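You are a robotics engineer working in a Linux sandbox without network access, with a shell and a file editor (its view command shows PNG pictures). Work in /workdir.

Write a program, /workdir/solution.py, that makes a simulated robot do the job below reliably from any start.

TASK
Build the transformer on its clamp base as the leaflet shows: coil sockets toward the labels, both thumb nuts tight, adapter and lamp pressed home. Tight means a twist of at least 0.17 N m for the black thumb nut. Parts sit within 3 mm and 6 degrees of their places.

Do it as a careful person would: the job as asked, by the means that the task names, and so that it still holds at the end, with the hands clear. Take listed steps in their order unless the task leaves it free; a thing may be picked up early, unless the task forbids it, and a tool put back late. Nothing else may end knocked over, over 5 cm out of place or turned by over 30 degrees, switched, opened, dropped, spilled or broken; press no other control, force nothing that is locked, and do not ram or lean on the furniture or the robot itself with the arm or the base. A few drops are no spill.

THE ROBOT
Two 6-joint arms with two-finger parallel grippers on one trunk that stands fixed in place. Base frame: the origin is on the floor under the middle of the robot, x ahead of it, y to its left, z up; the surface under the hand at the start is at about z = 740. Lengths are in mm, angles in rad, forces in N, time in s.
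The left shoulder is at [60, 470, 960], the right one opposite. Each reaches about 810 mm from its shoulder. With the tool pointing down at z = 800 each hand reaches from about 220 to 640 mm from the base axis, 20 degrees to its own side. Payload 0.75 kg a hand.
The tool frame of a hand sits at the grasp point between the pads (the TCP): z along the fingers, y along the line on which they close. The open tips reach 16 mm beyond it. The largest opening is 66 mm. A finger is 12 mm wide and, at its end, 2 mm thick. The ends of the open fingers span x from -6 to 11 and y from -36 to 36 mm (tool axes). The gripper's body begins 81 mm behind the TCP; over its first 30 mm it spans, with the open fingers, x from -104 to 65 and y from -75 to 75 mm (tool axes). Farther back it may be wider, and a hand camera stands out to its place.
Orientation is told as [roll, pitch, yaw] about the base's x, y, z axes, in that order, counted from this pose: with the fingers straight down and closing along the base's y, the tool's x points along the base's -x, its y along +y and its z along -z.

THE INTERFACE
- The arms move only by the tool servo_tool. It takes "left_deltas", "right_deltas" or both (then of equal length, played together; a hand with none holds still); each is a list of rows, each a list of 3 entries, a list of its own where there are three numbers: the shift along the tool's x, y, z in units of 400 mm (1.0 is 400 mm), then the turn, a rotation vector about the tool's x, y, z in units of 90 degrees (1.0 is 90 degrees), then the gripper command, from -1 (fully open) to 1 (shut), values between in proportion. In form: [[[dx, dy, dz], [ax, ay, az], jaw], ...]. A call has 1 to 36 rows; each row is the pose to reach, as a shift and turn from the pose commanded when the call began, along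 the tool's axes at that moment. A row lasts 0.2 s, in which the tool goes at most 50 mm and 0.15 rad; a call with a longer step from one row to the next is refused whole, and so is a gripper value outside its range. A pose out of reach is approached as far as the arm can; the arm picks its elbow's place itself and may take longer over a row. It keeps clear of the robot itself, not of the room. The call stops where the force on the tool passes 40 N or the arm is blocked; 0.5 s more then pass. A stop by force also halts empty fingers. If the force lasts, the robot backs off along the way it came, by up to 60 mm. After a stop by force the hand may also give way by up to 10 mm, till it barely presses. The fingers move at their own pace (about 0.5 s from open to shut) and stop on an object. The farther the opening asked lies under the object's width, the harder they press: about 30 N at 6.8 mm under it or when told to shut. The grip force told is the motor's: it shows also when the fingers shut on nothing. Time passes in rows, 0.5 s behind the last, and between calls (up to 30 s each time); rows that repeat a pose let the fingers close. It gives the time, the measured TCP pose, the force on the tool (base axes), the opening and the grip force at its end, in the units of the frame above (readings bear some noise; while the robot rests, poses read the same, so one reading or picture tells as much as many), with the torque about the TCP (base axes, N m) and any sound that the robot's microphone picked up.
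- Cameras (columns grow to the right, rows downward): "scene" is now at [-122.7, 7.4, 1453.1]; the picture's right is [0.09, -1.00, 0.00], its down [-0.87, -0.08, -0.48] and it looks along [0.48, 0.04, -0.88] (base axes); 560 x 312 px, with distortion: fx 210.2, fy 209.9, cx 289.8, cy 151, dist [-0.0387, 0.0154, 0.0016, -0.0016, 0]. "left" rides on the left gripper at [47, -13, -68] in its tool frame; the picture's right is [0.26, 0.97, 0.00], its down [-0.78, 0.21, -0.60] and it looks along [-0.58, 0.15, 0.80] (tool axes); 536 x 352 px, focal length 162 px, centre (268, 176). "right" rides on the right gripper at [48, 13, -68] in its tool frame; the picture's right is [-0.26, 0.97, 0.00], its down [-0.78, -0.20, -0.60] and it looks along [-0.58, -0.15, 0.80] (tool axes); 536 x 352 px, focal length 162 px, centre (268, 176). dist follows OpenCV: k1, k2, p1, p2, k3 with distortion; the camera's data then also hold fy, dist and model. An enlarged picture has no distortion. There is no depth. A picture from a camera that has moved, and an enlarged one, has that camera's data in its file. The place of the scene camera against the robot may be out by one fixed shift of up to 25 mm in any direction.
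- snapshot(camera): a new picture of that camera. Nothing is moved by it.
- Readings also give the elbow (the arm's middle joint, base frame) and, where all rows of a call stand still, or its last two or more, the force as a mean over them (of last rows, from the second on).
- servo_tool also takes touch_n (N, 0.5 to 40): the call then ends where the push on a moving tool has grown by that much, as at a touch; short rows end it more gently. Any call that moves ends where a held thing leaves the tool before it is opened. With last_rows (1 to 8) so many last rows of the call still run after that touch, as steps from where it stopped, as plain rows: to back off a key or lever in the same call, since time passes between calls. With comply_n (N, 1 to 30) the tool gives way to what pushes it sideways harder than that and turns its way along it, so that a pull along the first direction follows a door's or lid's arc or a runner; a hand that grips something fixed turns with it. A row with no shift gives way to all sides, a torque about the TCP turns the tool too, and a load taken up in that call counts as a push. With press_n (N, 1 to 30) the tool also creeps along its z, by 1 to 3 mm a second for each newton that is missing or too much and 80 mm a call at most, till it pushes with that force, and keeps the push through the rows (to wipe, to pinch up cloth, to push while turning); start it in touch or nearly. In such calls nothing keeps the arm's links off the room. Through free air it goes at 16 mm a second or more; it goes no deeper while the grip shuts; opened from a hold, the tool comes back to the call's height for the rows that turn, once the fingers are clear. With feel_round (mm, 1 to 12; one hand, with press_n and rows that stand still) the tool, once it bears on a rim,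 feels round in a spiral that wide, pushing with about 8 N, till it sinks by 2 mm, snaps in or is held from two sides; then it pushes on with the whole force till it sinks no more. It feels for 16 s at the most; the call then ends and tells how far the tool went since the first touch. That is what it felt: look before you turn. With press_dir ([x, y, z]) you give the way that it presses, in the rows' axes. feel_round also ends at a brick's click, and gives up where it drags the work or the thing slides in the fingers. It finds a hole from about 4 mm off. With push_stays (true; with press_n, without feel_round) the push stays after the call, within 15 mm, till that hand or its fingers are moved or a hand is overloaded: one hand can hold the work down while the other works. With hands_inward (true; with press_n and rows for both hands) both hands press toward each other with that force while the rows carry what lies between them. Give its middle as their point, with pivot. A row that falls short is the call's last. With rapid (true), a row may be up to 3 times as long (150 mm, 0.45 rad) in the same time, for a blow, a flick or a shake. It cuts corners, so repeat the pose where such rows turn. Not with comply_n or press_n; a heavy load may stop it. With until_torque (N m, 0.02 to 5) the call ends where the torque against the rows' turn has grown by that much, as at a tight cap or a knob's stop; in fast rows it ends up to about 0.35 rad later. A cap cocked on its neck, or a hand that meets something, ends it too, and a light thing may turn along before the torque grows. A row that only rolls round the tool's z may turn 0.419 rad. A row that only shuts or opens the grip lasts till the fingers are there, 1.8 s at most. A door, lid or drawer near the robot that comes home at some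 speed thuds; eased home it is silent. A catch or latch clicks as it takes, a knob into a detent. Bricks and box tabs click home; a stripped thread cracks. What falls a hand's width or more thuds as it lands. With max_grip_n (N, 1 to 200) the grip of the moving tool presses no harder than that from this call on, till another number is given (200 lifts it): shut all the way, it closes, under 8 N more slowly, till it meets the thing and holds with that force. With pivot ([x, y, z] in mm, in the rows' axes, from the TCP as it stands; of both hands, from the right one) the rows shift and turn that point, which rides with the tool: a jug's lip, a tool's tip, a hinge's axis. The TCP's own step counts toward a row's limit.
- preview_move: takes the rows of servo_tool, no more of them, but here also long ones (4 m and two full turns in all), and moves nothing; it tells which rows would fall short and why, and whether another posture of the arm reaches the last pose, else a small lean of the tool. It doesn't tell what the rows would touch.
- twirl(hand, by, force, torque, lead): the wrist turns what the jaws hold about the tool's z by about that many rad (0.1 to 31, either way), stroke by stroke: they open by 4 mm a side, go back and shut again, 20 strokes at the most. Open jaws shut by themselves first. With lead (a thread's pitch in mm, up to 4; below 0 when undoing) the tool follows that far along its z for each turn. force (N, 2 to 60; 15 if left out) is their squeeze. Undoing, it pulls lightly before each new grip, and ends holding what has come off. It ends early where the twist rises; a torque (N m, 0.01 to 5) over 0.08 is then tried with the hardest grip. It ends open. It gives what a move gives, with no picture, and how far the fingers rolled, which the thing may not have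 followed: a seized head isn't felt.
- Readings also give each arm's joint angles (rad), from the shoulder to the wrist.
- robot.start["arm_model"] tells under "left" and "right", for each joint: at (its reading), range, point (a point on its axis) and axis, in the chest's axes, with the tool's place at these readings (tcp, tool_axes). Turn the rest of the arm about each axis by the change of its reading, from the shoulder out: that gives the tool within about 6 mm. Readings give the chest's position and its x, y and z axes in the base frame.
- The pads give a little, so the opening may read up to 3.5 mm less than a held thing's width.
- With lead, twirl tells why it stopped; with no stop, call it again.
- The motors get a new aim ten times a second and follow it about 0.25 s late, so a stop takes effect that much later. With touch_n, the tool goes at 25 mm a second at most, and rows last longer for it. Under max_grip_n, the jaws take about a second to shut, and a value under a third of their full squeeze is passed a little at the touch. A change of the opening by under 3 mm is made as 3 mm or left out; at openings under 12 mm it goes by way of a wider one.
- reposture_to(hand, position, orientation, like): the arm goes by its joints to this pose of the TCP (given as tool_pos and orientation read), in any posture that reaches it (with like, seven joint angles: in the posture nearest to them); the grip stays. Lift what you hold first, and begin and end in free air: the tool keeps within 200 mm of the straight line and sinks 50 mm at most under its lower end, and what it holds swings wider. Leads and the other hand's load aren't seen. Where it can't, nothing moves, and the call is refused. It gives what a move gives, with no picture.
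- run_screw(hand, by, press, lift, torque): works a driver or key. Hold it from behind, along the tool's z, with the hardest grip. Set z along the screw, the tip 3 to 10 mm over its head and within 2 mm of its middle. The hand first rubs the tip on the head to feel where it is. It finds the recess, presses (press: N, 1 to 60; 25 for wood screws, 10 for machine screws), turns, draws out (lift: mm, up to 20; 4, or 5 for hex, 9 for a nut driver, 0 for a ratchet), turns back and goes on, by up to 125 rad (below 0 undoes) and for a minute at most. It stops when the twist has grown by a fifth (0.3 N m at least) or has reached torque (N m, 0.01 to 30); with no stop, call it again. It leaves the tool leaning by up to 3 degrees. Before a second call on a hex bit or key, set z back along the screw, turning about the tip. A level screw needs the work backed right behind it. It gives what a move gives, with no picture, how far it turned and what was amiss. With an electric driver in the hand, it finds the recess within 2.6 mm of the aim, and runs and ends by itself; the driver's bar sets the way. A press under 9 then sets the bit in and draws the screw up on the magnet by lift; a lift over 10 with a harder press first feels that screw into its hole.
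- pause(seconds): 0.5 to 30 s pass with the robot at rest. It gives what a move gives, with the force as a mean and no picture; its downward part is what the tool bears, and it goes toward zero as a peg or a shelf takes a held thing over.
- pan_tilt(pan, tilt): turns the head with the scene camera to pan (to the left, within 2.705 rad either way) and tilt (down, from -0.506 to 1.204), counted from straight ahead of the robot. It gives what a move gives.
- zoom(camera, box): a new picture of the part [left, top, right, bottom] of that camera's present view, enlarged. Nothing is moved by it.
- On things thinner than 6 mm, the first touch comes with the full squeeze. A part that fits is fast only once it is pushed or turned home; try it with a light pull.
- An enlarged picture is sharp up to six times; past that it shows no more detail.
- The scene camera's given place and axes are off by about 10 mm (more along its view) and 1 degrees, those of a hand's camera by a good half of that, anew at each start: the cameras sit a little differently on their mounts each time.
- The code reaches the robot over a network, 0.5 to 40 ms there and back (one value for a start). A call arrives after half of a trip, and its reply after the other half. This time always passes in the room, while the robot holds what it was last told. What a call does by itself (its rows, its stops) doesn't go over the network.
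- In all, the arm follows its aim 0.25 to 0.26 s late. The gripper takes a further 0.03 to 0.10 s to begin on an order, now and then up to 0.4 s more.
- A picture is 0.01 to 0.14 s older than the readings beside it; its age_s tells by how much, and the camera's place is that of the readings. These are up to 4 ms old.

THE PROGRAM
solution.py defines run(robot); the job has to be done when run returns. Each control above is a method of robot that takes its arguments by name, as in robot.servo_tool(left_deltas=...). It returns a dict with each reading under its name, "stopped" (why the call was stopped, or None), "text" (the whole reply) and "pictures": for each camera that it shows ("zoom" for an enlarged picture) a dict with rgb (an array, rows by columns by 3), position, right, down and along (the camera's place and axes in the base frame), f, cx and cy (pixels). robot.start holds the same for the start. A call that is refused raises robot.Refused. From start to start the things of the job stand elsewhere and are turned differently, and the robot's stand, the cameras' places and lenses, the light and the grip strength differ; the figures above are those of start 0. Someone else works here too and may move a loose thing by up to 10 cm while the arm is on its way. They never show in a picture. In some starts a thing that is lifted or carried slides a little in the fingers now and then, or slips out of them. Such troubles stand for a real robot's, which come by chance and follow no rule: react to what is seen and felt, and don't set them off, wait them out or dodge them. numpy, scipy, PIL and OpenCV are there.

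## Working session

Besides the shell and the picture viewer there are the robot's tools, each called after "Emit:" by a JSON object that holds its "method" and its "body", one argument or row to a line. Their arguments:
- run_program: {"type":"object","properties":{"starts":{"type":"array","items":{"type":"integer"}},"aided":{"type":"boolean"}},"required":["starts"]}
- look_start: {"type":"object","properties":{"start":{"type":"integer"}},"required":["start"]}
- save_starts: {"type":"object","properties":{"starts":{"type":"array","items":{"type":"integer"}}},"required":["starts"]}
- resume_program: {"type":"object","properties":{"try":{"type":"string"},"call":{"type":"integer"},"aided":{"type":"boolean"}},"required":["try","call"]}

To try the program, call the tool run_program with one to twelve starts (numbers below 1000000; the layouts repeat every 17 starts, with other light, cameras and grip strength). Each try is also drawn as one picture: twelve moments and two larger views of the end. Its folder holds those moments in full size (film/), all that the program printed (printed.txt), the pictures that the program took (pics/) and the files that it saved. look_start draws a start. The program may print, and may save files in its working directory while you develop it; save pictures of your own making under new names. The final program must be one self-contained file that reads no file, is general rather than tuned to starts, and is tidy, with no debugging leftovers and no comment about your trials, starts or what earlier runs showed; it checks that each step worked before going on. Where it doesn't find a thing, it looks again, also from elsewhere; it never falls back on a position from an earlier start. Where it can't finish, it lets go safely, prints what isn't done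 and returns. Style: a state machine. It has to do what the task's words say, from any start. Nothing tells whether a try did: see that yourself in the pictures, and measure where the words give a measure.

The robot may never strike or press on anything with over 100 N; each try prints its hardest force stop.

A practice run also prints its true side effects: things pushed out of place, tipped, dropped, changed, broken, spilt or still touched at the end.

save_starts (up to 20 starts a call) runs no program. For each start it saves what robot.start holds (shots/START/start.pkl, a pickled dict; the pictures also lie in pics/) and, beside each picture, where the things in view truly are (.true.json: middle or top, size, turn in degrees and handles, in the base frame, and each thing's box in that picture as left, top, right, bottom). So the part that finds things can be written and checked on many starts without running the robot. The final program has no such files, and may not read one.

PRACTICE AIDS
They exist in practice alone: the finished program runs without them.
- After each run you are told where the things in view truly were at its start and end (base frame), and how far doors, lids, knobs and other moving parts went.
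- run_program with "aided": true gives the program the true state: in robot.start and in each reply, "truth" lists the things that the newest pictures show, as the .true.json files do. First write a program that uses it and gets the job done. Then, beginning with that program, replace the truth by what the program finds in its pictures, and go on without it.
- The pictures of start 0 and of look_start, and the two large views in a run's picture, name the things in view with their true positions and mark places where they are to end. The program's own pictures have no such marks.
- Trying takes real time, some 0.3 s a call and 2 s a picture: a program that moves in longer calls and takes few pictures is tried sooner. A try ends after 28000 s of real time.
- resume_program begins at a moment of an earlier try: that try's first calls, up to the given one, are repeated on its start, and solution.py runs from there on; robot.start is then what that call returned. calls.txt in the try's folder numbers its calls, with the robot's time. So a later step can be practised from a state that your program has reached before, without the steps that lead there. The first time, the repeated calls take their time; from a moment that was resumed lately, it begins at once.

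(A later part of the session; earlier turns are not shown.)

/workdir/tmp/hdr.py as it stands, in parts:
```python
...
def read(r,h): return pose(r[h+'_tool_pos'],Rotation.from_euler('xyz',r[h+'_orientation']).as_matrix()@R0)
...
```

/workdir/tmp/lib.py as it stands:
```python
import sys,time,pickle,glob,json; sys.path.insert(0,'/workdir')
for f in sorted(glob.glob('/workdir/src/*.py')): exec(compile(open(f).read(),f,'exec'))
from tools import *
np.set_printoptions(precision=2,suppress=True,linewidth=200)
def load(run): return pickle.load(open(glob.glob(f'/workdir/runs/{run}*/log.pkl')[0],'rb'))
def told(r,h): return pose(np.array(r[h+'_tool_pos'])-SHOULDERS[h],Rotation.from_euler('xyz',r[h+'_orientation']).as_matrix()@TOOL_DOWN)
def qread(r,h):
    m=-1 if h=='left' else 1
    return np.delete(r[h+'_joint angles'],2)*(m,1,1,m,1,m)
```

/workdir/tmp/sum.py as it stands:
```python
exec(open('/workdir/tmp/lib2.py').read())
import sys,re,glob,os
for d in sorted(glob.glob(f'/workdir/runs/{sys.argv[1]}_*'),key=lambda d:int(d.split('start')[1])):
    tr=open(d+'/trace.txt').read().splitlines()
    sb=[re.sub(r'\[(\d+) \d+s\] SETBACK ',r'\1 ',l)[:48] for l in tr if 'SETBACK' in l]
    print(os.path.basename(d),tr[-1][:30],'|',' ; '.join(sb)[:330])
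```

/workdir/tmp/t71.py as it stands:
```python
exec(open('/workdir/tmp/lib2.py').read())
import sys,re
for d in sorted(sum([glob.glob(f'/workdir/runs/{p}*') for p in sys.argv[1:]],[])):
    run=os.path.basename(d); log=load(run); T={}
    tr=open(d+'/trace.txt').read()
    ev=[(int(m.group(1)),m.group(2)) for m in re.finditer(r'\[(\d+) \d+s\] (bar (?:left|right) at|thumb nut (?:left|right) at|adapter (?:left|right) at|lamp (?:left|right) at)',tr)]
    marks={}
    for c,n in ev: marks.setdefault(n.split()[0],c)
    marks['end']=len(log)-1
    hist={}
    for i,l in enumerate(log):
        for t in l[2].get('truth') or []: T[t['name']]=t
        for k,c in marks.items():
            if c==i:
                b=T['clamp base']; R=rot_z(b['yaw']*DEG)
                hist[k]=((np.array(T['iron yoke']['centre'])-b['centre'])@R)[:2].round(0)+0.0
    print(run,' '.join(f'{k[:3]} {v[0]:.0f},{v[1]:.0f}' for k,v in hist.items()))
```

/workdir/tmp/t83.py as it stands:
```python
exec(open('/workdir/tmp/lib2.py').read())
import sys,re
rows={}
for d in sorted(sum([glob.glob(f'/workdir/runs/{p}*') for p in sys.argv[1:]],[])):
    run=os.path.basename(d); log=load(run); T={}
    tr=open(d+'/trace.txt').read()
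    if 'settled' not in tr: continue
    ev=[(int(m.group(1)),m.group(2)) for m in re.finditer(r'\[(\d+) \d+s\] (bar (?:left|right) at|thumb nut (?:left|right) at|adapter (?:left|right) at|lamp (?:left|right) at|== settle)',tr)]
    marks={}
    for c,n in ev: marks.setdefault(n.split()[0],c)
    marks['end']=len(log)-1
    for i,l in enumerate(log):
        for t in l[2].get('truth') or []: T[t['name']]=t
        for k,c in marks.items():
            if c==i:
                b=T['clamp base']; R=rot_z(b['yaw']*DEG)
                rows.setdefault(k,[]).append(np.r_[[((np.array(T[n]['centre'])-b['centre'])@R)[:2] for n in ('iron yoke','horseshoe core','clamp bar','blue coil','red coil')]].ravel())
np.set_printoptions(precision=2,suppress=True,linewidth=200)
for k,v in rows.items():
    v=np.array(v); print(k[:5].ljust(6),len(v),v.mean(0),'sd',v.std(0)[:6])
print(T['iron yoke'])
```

Emit:
{"method": "run_program", "body": {
  "starts": [150,153,156,157,158,159,160,161,162,164,165,168],
  "aided": true
}}

```text
start 150: the program ran to its end; ended at 845 s after 785 calls; force stops 0; side effects: none; picture: runs/061_start150/film.png
truly, at the start (base frame, mm): horseshoe core middle [305.0, 121.0, 784.0], turned -93.0 degrees; iron yoke middle [598.0, 86.0, 750.0], turned -94.0 degrees; clamp bar middle [522.0, 165.0, 764.0], turned -90.0 degrees; blue coil middle [432.0, -280.0, 771.0], turned -90.0 degrees; red coil middle [589.0, -309.0, 768.0], turned 56.0 degrees; black thumb nut middle [304.0, -27.0, 756.0], turned -132.0 degrees; black thumb nut middle [345.0, -270.0, 756.0], turned 90.0 degrees; coax adapter middle [475.0, -353.0, 754.0], turned 137.0 degrees; white lamp module middle [289.0, -279.0, 754.0], turned 126.0 degrees; clamp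 base middle [445.0, -30.0, 813.0], turned -90.0 degrees; transformer kit board middle [435.0, -30.0, 754.0], turned -90.0 degrees
truly, at the end (base frame, mm): horseshoe core middle [443.0, -29.0, 798.0], turned -90.0 degrees; iron yoke middle [444.0, -29.0, 843.0], turned -90.0 degrees; clamp bar middle [444.0, -30.0, 858.0], turned -90.0 degrees; blue coil middle [431.0, 5.0, 805.0], turned -90.0 degrees; red coil middle [431.0, -64.0, 805.0], turned -90.0 degrees; black thumb nut middle [444.0, 53.0, 871.0], turned 104.0 degrees; black thumb nut middle [443.0, -111.0, 871.0], turned 104.0 degrees; coax adapter middle [407.0, 5.0, 815.0], turned 90.0 degrees; white lamp module middle [406.0, -64.0, 817.0], turned 90.0 degrees; orange resistor module middle [528.0, 498.0, 767.0], turned -90.0 degrees; brown resistor module middle [529.0, 543.0, 767.0], turned -90.0 degrees; transistor module middle [529.0, 588.0, 767.0], turned -90.0 degrees; link module middle [579.0, 498.0, 767.0], turned -90.0 degrees; link module middle [580.0, 543.0, 767.0], turned -90.0 degrees; orange resistor module middle [580.0, 588.0, 767.0], turned -90.0 degrees
The transformer is built.

start 153: the program ran to its end; ended at 994 s after 902 calls; force stops 0; side effects: none; picture: runs/061_start153/film.png
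truly, at the start (base frame, mm): horseshoe core middle [450.0, 265.0, 784.0], turned -90.0 degrees; iron yoke middle [334.0, 255.0, 759.0], turned 29.0 degrees; clamp bar middle [522.0, 265.0, 764.0], turned -90.0 degrees; blue coil middle [432.0, -180.0, 771.0], turned -90.0 degrees; red coil middle [437.0, -98.0, 771.0], turned 81.0 degrees; black thumb nut middle [324.0, -232.0, 756.0], turned 83.0 degrees; black thumb nut middle [345.0, -170.0, 756.0], turned 90.0 degrees; coax adapter middle [478.0, -247.0, 755.0], turned -67.0 degrees; white lamp module middle [302.0, -26.0, 757.0], turned 141.0 degrees; clamp base middle [445.0, 70.0, 813.0], turned -90.0 degrees; transformer kit board middle [435.0, 70.0, 754.0], turned -90.0 degrees; transformer leaflet middle [729.0, 134.0, 873.0], turned -87.0 degrees
truly, at the end (base frame, mm): horseshoe core middle [444.0, 71.0, 798.0], turned 91.0 degrees; iron yoke middle [444.0, 70.0, 843.0], turned -89.0 degrees; clamp bar middle [443.0, 71.0, 858.0], turned 91.0 degrees; blue coil middle [431.0, 106.0, 805.0], turned -90.0 degrees; red coil middle [432.0, 36.0, 805.0], turned -89.0 degrees; black thumb nut middle [445.0, -11.0, 871.0], turned -67.0 degrees; black thumb nut middle [443.0, 153.0, 871.0], turned -32.0 degrees; coax adapter middle [406.0, 106.0, 815.0], turned 90.0 degrees; white lamp module middle [408.0, 35.0, 817.0], turned 91.0 degrees; orange resistor module middle [528.0, 598.0, 767.0], turned -90.0 degrees; brown resistor module middle [529.0, 643.0, 767.0], turned -90.0 degrees; link module middle [579.0, 598.0, 767.0], turned -90.0 degrees; transistor module middle [529.0, 688.0, 767.0], turned -90.0 degrees; link module middle [580.0, 643.0, 767.0], turned -90.0 degrees
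adapter: it is not where it was
The transformer is built.

start 156: the program ran to its end; ended at 904 s after 838 calls; force stops 0; side effects: none; picture: runs/061_start156/film.png
truly, at the start (base frame, mm): horseshoe core middle [613.0, -40.0, 750.0], turned -87.0 degrees; iron yoke middle [408.0, 176.0, 759.0], turned 161.0 degrees; clamp bar middle [522.0, 165.0, 764.0], turned -90.0 degrees; blue coil middle [432.0, -280.0, 771.0], turned -90.0 degrees; red coil middle [655.0, -188.0, 762.0], turned -157.0 degrees; black thumb nut middle [272.0, -159.0, 747.0], turned 11.0 degrees; black thumb nut middle [345.0, -270.0, 756.0], turned 90.0 degrees; coax adapter middle [370.0, -336.0, 757.0], turned -126.0 degrees; white lamp module middle [559.0, -206.0, 757.0], turned 77.0 degrees; clamp base middle [445.0, -30.0, 813.0], turned -90.0 degrees; transformer kit board middle [435.0, -30.0, 754.0], turned -90.0 degrees; transformer leaflet middle [752.0, 125.0, 873.0], turned -86.0 degrees
truly, at the end (base frame, mm): horseshoe core middle [445.0, -28.0, 798.0], turned -90.0 degrees; iron yoke middle [446.0, -28.0, 843.0], turned -90.0 degrees; clamp bar middle [445.0, -29.0, 858.0], turned -90.0 degrees; blue coil middle [432.0, 7.0, 805.0], turned -93.0 degrees; red coil middle [432.0, -64.0, 805.0], turned -90.0 degrees; black thumb nut middle [444.0, 53.0, 871.0], turned -132.0 degrees; black thumb nut middle [445.0, -111.0, 871.0], turned -133.0 degrees; coax adapter middle [408.0, 8.0, 815.0], turned 87.0 degrees; white lamp module middle [408.0, -64.0, 817.0], turned 90.0 degrees; orange resistor module middle [528.0, 498.0, 767.0], turned -90.0 degrees; brown resistor module middle [529.0, 543.0, 767.0], turned -90.0 degrees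; transistor module middle [529.0, 588.0, 767.0], turned -90.0 degrees; link module middle [579.0, 498.0, 767.0], turned -90.0 degrees; link module middle [580.0, 543.0, 767.0], turned -90.0 degrees; orange resistor module middle [580.0, 588.0, 767.0], turned -90.0 degrees
The transformer is built.

start 157: the program ran to its end; ended at 949 s after 836 calls; force stops 0; side effects: none; picture: runs/061_start157/film.png
truly, at the start (base frame, mm): horseshoe core middle [617.0, 148.0, 750.0], turned 93.0 degrees; iron yoke middle [412.0, 285.0, 759.0], turned -108.0 degrees; clamp bar middle [522.0, 265.0, 764.0], turned -90.0 degrees; blue coil middle [432.0, -180.0, 771.0], turned -90.0 degrees; red coil middle [432.0, -95.0, 771.0], turned -90.0 degrees; black thumb nut middle [636.0, -120.0, 747.0], turned -30.0 degrees; black thumb nut middle [345.0, -170.0, 756.0], turned 90.0 degrees; coax adapter middle [461.0, -257.0, 753.0], turned -151.0 degrees; white lamp module middle [608.0, -199.0, 748.0], turned 150.0 degrees; clamp base middle [445.0, 70.0, 813.0], turned -90.0 degrees; transformer kit board middle [435.0, 70.0, 754.0], turned -90.0 degrees
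truly, at the end (base frame, mm): horseshoe core middle [443.0, 70.0, 798.0], turned 90.0 degrees; iron yoke middle [444.0, 69.0, 843.0], turned -89.0 degrees; clamp bar middle [443.0, 70.0, 858.0], turned -90.0 degrees; blue coil middle [431.0, 105.0, 805.0], turned -91.0 degrees; red coil middle [431.0, 34.0, 805.0], turned -89.0 degrees; black thumb nut middle [444.0, 152.0, 871.0], turned -113.0 degrees; black thumb nut middle [444.0, -12.0, 871.0], turned -106.0 degrees; coax adapter middle [407.0, 106.0, 815.0], turned 89.0 degrees; white lamp module middle [406.0, 33.0, 817.0], turned 91.0 degrees; orange resistor module middle [528.0, 598.0, 767.0], turned -90.0 degrees; brown resistor module middle [529.0, 643.0, 767.0], turned -90.0 degrees; link module middle [579.0, 598.0, 767.0], turned -90.0 degrees; transistor module middle [529.0, 688.0, 767.0], turned -90.0 degrees; link module middle [580.0, 643.0, 767.0], turned -90.0 degrees
The transformer is built.

start 158: the program ran to its end; ended at 833 s after 734 calls; force stops 0; side effects: none; picture: runs/061_start158/film.png
truly, at the start (base frame, mm): horseshoe core middle [400.0, 315.0, 784.0], turned -90.0 degrees; iron yoke middle [275.0, 347.0, 759.0], turned 105.0 degrees; clamp bar middle [472.0, 315.0, 764.0], turned -90.0 degrees; blue coil middle [382.0, -130.0, 771.0], turned -90.0 degrees; red coil middle [382.0, -45.0, 771.0], turned -90.0 degrees; black thumb nut middle [504.0, -50.0, 756.0], turned 75.0 degrees; black thumb nut middle [295.0, -120.0, 756.0], turned 90.0 degrees; coax adapter middle [398.0, -233.0, 748.0], turned 82.0 degrees; white lamp module middle [450.0, -51.0, 757.0], turned -47.0 degrees; clamp base middle [395.0, 120.0, 813.0], turned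 -90.0 degrees; transformer kit board middle [385.0, 120.0, 754.0], turned -90.0 degrees; transformer leaflet middle [659.0, 282.0, 873.0], turned -84.0 degrees
truly, at the end (base frame, mm): horseshoe core middle [390.0, 120.0, 798.0], turned -93.0 degrees; iron yoke middle [390.0, 119.0, 843.0], turned 87.0 degrees; clamp bar middle [390.0, 121.0, 858.0], turned -93.0 degrees; blue coil middle [379.0, 156.0, 805.0], turned -94.0 degrees; red coil middle [375.0, 85.0, 805.0], turned -93.0 degrees; black thumb nut middle [394.0, 202.0, 871.0], turned 21.0 degrees; black thumb nut middle [386.0, 39.0, 871.0], turned -105.0 degrees; coax adapter middle [355.0, 158.0, 815.0], turned 86.0 degrees; white lamp module middle [351.0, 86.0, 817.0], turned 87.0 degrees; orange resistor module middle [478.0, 648.0, 767.0], turned -90.0 degrees; brown resistor module middle [479.0, 693.0, 767.0], turned -90.0 degrees; link module middle [529.0, 648.0, 767.0], turned -90.0 degrees; link module middle [530.0, 693.0, 767.0], turned -90.0 degrees; transistor module middle [479.0, 738.0, 767.0], turned -90.0 degrees; transistor module middle [580.0, 648.0, 767.0], turned -90.0 degrees
The transformer is built.

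start 159: the program ran to its end; ended at 975 s after 854 calls; force stops 0; side effects: none; picture: runs/061_start159/film.png
truly, at the start (base frame, mm): horseshoe core middle [431.0, 292.0, 784.0], turned 91.0 degrees; iron yoke middle [326.0, 249.0, 759.0], turned 22.0 degrees; clamp bar middle [522.0, 265.0, 764.0], turned -90.0 degrees; blue coil middle [432.0, -180.0, 771.0], turned -90.0 degrees; red coil middle [480.0, -94.0, 771.0], turned 178.0 degrees; black thumb nut middle [298.0, -296.0, 747.0], turned 159.0 degrees; black thumb nut middle [335.0, -213.0, 756.0], turned 73.0 degrees; coax adapter middle [509.0, -234.0, 757.0], turned 88.0 degrees; white lamp module middle [593.0, -123.0, 748.0], turned -164.0 degrees; clamp base middle [445.0, 70.0, 813.0], turned -90.0 degrees; transformer kit board middle [435.0, 70.0, 754.0], turned -90.0 degrees
truly, at the end (base frame, mm): horseshoe core middle [445.0, 71.0, 798.0], turned -90.0 degrees; iron yoke middle [445.0, 72.0, 843.0], turned -90.0 degrees; clamp bar middle [445.0, 70.0, 858.0], turned 90.0 degrees; blue coil middle [432.0, 107.0, 805.0], turned -90.0 degrees; red coil middle [432.0, 35.0, 805.0], turned -89.0 degrees; black thumb nut middle [445.0, -11.0, 871.0], turned -4.0 degrees; black thumb nut middle [444.0, 153.0, 871.0], turned -55.0 degrees; coax adapter middle [407.0, 107.0, 815.0], turned 90.0 degrees; white lamp module middle [408.0, 35.0, 817.0], turned 91.0 degrees; orange resistor module middle [528.0, 598.0, 767.0], turned -90.0 degrees; brown resistor module middle [529.0, 643.0, 767.0], turned -90.0 degrees; link module middle [579.0, 598.0, 767.0], turned -90.0 degrees; transistor module middle [529.0, 688.0, 767.0], turned -90.0 degrees; link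 module middle [580.0, 643.0, 767.0], turned -90.0 degrees
yoke: the left arm was stopped: stopped in row 6 (left hand): the held thing left the tool; the commanded pose is now the measured one
The transformer is built.

start 160: the program ran to its end; ended at 959 s after 882 calls; force stops 0; side effects: none; picture: runs/061_start160/film.png
truly, at the start (base frame, mm): horseshoe core middle [324.0, 245.0, 784.0], turned -14.0 degrees; iron yoke middle [273.0, 64.0, 750.0], turned 95.0 degrees; clamp bar middle [522.0, 265.0, 764.0], turned -90.0 degrees; blue coil middle [441.0, -156.0, 771.0], turned 86.0 degrees; red coil middle [432.0, -95.0, 771.0], turned -90.0 degrees; black thumb nut middle [569.0, -143.0, 756.0], turned 105.0 degrees; black thumb nut middle [345.0, -170.0, 756.0], turned 90.0 degrees; coax adapter middle [475.0, -288.0, 748.0], turned 170.0 degrees; white lamp module middle [602.0, -246.0, 748.0], turned 177.0 degrees; clamp base middle [445.0, 70.0, 813.0], turned -90.0 degrees; transformer kit board middle [435.0, 70.0, 754.0], turned -90.0 degrees; transformer leaflet middle [715.0, 203.0, 873.0], turned -83.0 degrees
truly, at the end (base frame, mm): horseshoe core middle [443.0, 71.0, 798.0], turned -90.0 degrees; iron yoke middle [443.0, 71.0, 843.0], turned 91.0 degrees; clamp bar middle [443.0, 71.0, 858.0], turned -90.0 degrees; blue coil middle [431.0, 106.0, 805.0], turned -90.0 degrees; red coil middle [431.0, 36.0, 805.0], turned -90.0 degrees; black thumb nut middle [443.0, 153.0, 871.0], turned -14.0 degrees; black thumb nut middle [444.0, -11.0, 871.0], turned 65.0 degrees; coax adapter middle [406.0, 106.0, 815.0], turned 90.0 degrees; white lamp module middle [407.0, 37.0, 817.0], turned 90.0 degrees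; orange resistor module middle [528.0, 598.0, 767.0], turned -90.0 degrees; brown resistor module middle [529.0, 643.0, 767.0], turned -90.0 degrees; link module middle [579.0, 598.0, 767.0], turned -90.0 degrees; transistor module middle [529.0, 688.0, 767.0], turned -90.0 degrees; link module middle [580.0, 643.0, 767.0], turned -90.0 degrees
The transformer is built.

start 161: the program ran to its end; ended at 1011 s after 897 calls; force stops 0; side effects: none; picture: runs/061_start161/film.png
truly, at the start (base frame, mm): horseshoe core middle [452.0, 256.0, 784.0], turned 8.0 degrees; iron yoke middle [301.0, 202.0, 759.0], turned -106.0 degrees; clamp bar middle [522.0, 265.0, 764.0], turned -90.0 degrees; blue coil middle [412.0, -173.0, 771.0], turned 105.0 degrees; red coil middle [432.0, -95.0, 771.0], turned -90.0 degrees; black thumb nut middle [567.0, -92.0, 756.0], turned -164.0 degrees; black thumb nut middle [345.0, -170.0, 756.0], turned 90.0 degrees; coax adapter middle [461.0, -276.0, 748.0], turned -95.0 degrees; white lamp module middle [578.0, 51.0, 755.0], turned 2.0 degrees; clamp base middle [445.0, 70.0, 813.0], turned -90.0 degrees; transformer kit board middle [435.0, 70.0, 754.0], turned -90.0 degrees; transformer leaflet middle [731.0, 127.0, 873.0], turned -91.0 degrees; blue cloth middle [764.0, -225.0, 763.0], its own corners [[787.0, -183.0, 741.0], [835.0, -295.0, 746.0], [657.0, -260.0, 741.0], [706.0, -101.0, 747.0]], 20% lying open
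truly, at the end (base frame, mm): horseshoe core middle [445.0, 70.0, 798.0], turned -90.0 degrees; iron yoke middle [445.0, 69.0, 843.0], turned -90.0 degrees; clamp bar middle [445.0, 70.0, 858.0], turned 90.0 degrees; blue coil middle [432.0, 106.0, 805.0], turned -91.0 degrees; red coil middle [432.0, 36.0, 805.0], turned -91.0 degrees; black thumb nut middle [445.0, 152.0, 871.0], turned 17.0 degrees; black thumb nut middle [445.0, -12.0, 871.0], turned -110.0 degrees; coax adapter middle [408.0, 106.0, 815.0], turned 89.0 degrees; white lamp module middle [408.0, 36.0, 817.0], turned 89.0 degrees; orange resistor module middle [528.0, 598.0, 767.0], turned -90.0 degrees; brown resistor module middle [529.0, 643.0, 767.0], turned -90.0 degrees; link module middle [579.0, 598.0, 767.0], turned -90.0 degrees; transistor module middle [529.0, 688.0, 767.0], turned -90.0 degrees; link module middle [580.0, 643.0, 767.0], turned -90.0 degrees
The transformer is built.

start 162: the program ran to its end; ended at 1027 s after 931 calls; force stops 0; side effects: none; picture: runs/061_start162/film.png
truly, at the start (base frame, mm): horseshoe core middle [450.0, 265.0, 784.0], turned -90.0 degrees; iron yoke middle [333.0, 288.0, 759.0], turned -32.0 degrees; clamp bar middle [522.0, 265.0, 764.0], turned -90.0 degrees; blue coil middle [432.0, -180.0, 771.0], turned -90.0 degrees; red coil middle [608.0, -130.0, 767.0], turned -79.0 degrees; black thumb nut middle [507.0, -92.0, 756.0], turned 82.0 degrees; black thumb nut middle [345.0, -170.0, 756.0], turned 90.0 degrees; coax adapter middle [533.0, -255.0, 751.0], turned -178.0 degrees; white lamp module middle [301.0, -214.0, 757.0], turned -65.0 degrees; clamp base middle [445.0, 70.0, 813.0], turned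 -90.0 degrees; transformer kit board middle [435.0, 70.0, 754.0], turned -90.0 degrees; transformer leaflet middle [743.0, 153.0, 873.0], turned -90.0 degrees
truly, at the end (base frame, mm): horseshoe core middle [444.0, 67.0, 798.0], turned 90.0 degrees; iron yoke middle [444.0, 67.0, 843.0], turned 89.0 degrees; clamp bar middle [444.0, 67.0, 858.0], turned 89.0 degrees; blue coil middle [432.0, 103.0, 805.0], turned -91.0 degrees; red coil middle [431.0, 32.0, 805.0], turned -90.0 degrees; black thumb nut middle [445.0, 149.0, 871.0], turned -139.0 degrees; black thumb nut middle [443.0, -15.0, 871.0], turned -61.0 degrees; coax adapter middle [407.0, 103.0, 815.0], turned 89.0 degrees; white lamp module middle [407.0, 32.0, 817.0], turned 90.0 degrees; orange resistor module middle [528.0, 598.0, 767.0], turned -90.0 degrees; brown resistor module middle [529.0, 643.0, 767.0], turned -90.0 degrees; link module middle [579.0, 598.0, 767.0], turned -90.0 degrees; transistor module middle [529.0, 688.0, 767.0], turned -90.0 degrees; link module middle [580.0, 643.0, 767.0], turned -90.0 degrees
The transformer is built.

start 164: the program ran to its end; ended at 939 s after 868 calls; force stops 0; side effects: none; picture: runs/061_start164/film.png
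truly, at the start (base frame, mm): horseshoe core middle [566.0, 278.0, 784.0], turned 85.0 degrees; iron yoke middle [303.0, 257.0, 759.0], turned 114.0 degrees; clamp bar middle [522.0, 265.0, 764.0], turned -90.0 degrees; blue coil middle [433.0, -180.0, 771.0], turned -90.0 degrees; red coil middle [592.0, -210.0, 767.0], turned -9.0 degrees; black thumb nut middle [301.0, -154.0, 756.0], turned 17.0 degrees; black thumb nut middle [345.0, -170.0, 756.0], turned 90.0 degrees; coax adapter middle [503.0, -276.0, 748.0], turned -116.0 degrees; white lamp module middle [568.0, 136.0, 757.0], turned -77.0 degrees; clamp base middle [445.0, 70.0, 813.0], turned -90.0 degrees; transformer kit board middle [435.0, 70.0, 754.0], turned -90.0 degrees; transformer leaflet middle [723.0, 115.0, 873.0], turned -90.0 degrees
truly, at the end (base frame, mm): horseshoe core middle [444.0, 70.0, 798.0], turned 90.0 degrees; iron yoke middle [445.0, 70.0, 843.0], turned -90.0 degrees; clamp bar middle [444.0, 70.0, 858.0], turned 90.0 degrees; blue coil middle [432.0, 105.0, 805.0], turned -90.0 degrees; red coil middle [432.0, 34.0, 805.0], turned -90.0 degrees; black thumb nut middle [444.0, -12.0, 871.0], turned 51.0 degrees; black thumb nut middle [444.0, 152.0, 871.0], turned 153.0 degrees; coax adapter middle [407.0, 106.0, 815.0], turned 90.0 degrees; white lamp module middle [408.0, 34.0, 817.0], turned 90.0 degrees; orange resistor module middle [528.0, 598.0, 767.0], turned -90.0 degrees; brown resistor module middle [529.0, 643.0, 767.0], turned -90.0 degrees; link module middle [579.0, 598.0, 767.0], turned -90.0 degrees; transistor module middle [529.0, 688.0, 767.0], turned -90.0 degrees; link module middle [580.0, 643.0, 767.0], turned -90.0 degrees
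The transformer is built.

start 165: the program ran to its end; ended at 1071 s after 1013 calls; force stops 0; side effects: none; picture: runs/061_start165/film.png
truly, at the start (base frame, mm): horseshoe core middle [471.0, 265.0, 784.0], turned -94.0 degrees; iron yoke middle [375.0, 265.0, 759.0], turned -90.0 degrees; clamp bar middle [522.0, 265.0, 764.0], turned -90.0 degrees; blue coil middle [433.0, -180.0, 771.0], turned -90.0 degrees; red coil middle [474.0, -95.0, 771.0], turned -91.0 degrees; black thumb nut middle [632.0, -120.0, 747.0], turned -166.0 degrees; black thumb nut middle [345.0, -170.0, 756.0], turned 90.0 degrees; coax adapter middle [382.0, -263.0, 748.0], turned -110.0 degrees; white lamp module middle [592.0, -173.0, 748.0], turned 177.0 degrees; clamp base middle [445.0, 70.0, 813.0], turned -90.0 degrees; transformer kit board middle [435.0, 70.0, 754.0], turned -90.0 degrees; transformer leaflet middle [721.0, 128.0, 873.0], turned -93.0 degrees
truly, at the end (base frame, mm): horseshoe core middle [442.0, 71.0, 798.0], turned -89.0 degrees; iron yoke middle [442.0, 71.0, 843.0], turned 91.0 degrees; clamp bar middle [442.0, 72.0, 858.0], turned 91.0 degrees; blue coil middle [429.0, 107.0, 805.0], turned -90.0 degrees; red coil middle [430.0, 36.0, 805.0], turned -89.0 degrees; black thumb nut middle [441.0, 154.0, 871.0], turned 107.0 degrees; black thumb nut middle [443.0, -10.0, 871.0], turned 50.0 degrees; coax adapter middle [405.0, 107.0, 815.0], turned 90.0 degrees; white lamp module middle [405.0, 35.0, 817.0], turned 91.0 degrees; orange resistor module middle [528.0, 598.0, 767.0], turned -90.0 degrees; brown resistor module middle [529.0, 643.0, 767.0], turned -90.0 degrees; link module middle [579.0, 598.0, 767.0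], turned -90.0 degrees; transistor module middle [529.0, 688.0, 767.0], turned -90.0 degrees
blue coil: it is not where it was
thumb nut: it comes down on the rim
The transformer is built.

start 168: the program ran to its end; ended at 934 s after 839 calls; force stops 0; side effects: none; picture: runs/061_start168/film.png
truly, at the start (base frame, mm): horseshoe core middle [620.0, 308.0, 750.0], turned 87.0 degrees; iron yoke middle [397.0, 285.0, 759.0], turned -73.0 degrees; clamp bar middle [522.0, 265.0, 764.0], turned -90.0 degrees; blue coil middle [411.0, -174.0, 771.0], turned -98.0 degrees; red coil middle [362.0, -91.0, 771.0], turned -82.0 degrees; black thumb nut middle [302.0, 156.0, 756.0], turned 57.0 degrees; black thumb nut middle [332.0, -260.0, 747.0], turned 123.0 degrees; coax adapter middle [431.0, -250.0, 754.0], turned -14.0 degrees; white lamp module middle [600.0, -170.0, 748.0], turned -3.0 degrees; clamp base middle [445.0, 70.0, 813.0], turned -90.0 degrees; transformer kit board middle [435.0, 70.0, 754.0], turned -90.0 degrees
truly, at the end (base frame, mm): horseshoe core middle [444.0, 71.0, 798.0], turned 90.0 degrees; iron yoke middle [445.0, 71.0, 843.0], turned 90.0 degrees; clamp bar middle [444.0, 71.0, 858.0], turned 90.0 degrees; blue coil middle [431.0, 106.0, 805.0], turned -90.0 degrees; red coil middle [432.0, 35.0, 805.0], turned -89.0 degrees; black thumb nut middle [444.0, 153.0, 871.0], turned 25.0 degrees; black thumb nut middle [444.0, -11.0, 871.0], turned -79.0 degrees; coax adapter middle [407.0, 106.0, 815.0], turned 90.0 degrees; white lamp module middle [408.0, 34.0, 817.0], turned 91.0 degrees; orange resistor module middle [528.0, 598.0, 767.0], turned -90.0 degrees; brown resistor module middle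 [528.0, 643.0, 767.0], turned -90.0 degrees; link module middle [579.0, 598.0, 767.0], turned -90.0 degrees; transistor module middle [528.0, 688.0, 767.0], turned -90.0 degrees
The transformer is built.
```

```bash
cd /workdir; cp -r src keep/src_061; python tmp/t71.py 061; python tmp/t83.py 061 | head -6; python tmp/sum.py 061 | cut -c1-200; cat > tmp/t94.py <<'EOF'
exec(open('/workdir/tmp/lib2.py').read())
import sys
for run in sys.argv[1:]:
    log=load(run); last=None
    for i,l in enumerate(log):
        for t in l[2].get('truth') or []:
            if t['name']=='clamp base':
                v=np.r_[t['centre'][:2],t['yaw']]
                if last is None or abs(v-last).max()>=1: print(run,i,v); last=v
EOF
python tmp/t94.py 061_start158
```

```text
061_start150 bar 0,0 thu 0,0 ada 0,0 lam 1,0 end 0,1
061_start153 bar 1,0 thu 1,0 ada 1,0 lam 0,-2 end 1,0
061_start156 bar -1,1 thu -1,1 ada -1,2 lam -1,2 end -1,2
061_start157 bar 1,-1 thu 1,-1 ada 1,-1 lam 1,-2 end 1,0
061_start158 bar 1,0 thu 1,0 ada 1,0 lam 1,0 end 1,0
061_start159 bar 0,0 thu 0,1 ada 0,0 lam 0,1 end -1,0
061_start160 bar 1,0 thu 1,0 ada 1,-1 lam 1,-1 end 0,-1
061_start161 bar 1,0 thu 1,0 ada 1,0 lam 1,-1 end 1,0
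061_start162 bar 0,0 thu 0,0 ada 0,0 lam 1,-1 end 0,0
061_start164 bar 0,0 thu 0,0 ada 1,0 lam 0,-1 end 0,1
061_start165 bar 1,0 thu 1,0 ada 1,0 lam 0,-1 end 1,0
061_start168 bar 0,1 thu 0,1 ada 0,1 lam 0,1 end 0,1
bar    12 [   0.42    0.08    0.      0.17 -195.     77.    -35.    -11.92   35.    -11.83] sd [0.64 0.49 0.41 0.37 0.   0.  ]
thumb  12 [  0.42   0.17   0.08   0.17   0.33   0.33 -35.   -11.83  35.   -11.83] sd [0.64 0.55 0.49 0.37 0.62 0.47]
adapt  12 [  0.5    0.08   0.     0.17   0.17  -0.17 -35.05 -12.35  35.12 -11.82] sd [0.65 0.76 0.41 0.55 0.37 0.55]
lamp   12 [  0.41  -0.41   0.08  -0.16   0.25  -0.08 -35.3  -13.02  35.12 -12.23] sd [0.64 1.19 0.5  0.69 0.43 0.64]
==     12 [  0.25  -0.17   0.09  -0.33   0.17  -0.08 -35.13 -13.02  35.38 -12.64] sd [0.73 1.06 0.5  0.46 0.37 0.64]
end    12 [  0.25   0.33  -0.    -0.08   0.08  -0.09 -35.3  -12.61  35.38 -12.56] sd [0.72 0.74 0.41 0.49 0.49 0.64]
061_start150 [785 845s] == report (1279) | 
061_start153 [902 994s] == report (1430) | 734 adapter it is not where it was
061_start156 [838 904s] == report (1333) | 
061_start157 [836 949s] == report (1353) | 
061_start158 [734 833s] == report (1175) | 
061_start159 [854 975s] == report (1364) | 200 yoke the left arm was stopped: stopped in ro
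061_start160 [882 959s] == report (1404) | 
061_start161 [897 1011s] == report (1377) | 
061_start162 [931 1027s] == report (1395) | 
061_start164 [868 939s] == report (1347) | 
061_start165 [1013 1071s] == report (1549) | 121 blue coil it is not where it was ; 421 thumb nut it comes down on the rim
061_start168 [839 934s] == report (1292) | 
061_start158 0 [395. 120. -90.]
061_start158 357 [395. 121. -90.]
061_start158 440 [394. 121. -90.]
061_start158 451 [393. 121. -90.]
061_start158 460 [393. 121. -91.]
061_start158 491 [392. 120. -92.]
061_start158 498 [392. 121. -92.]
061_start158 507 [391. 120. -92.]
061_start158 516 [390. 120. -93.]
061_start158 530 [390. 121. -93.]
061_start158 732 [390. 120. -93.]
```

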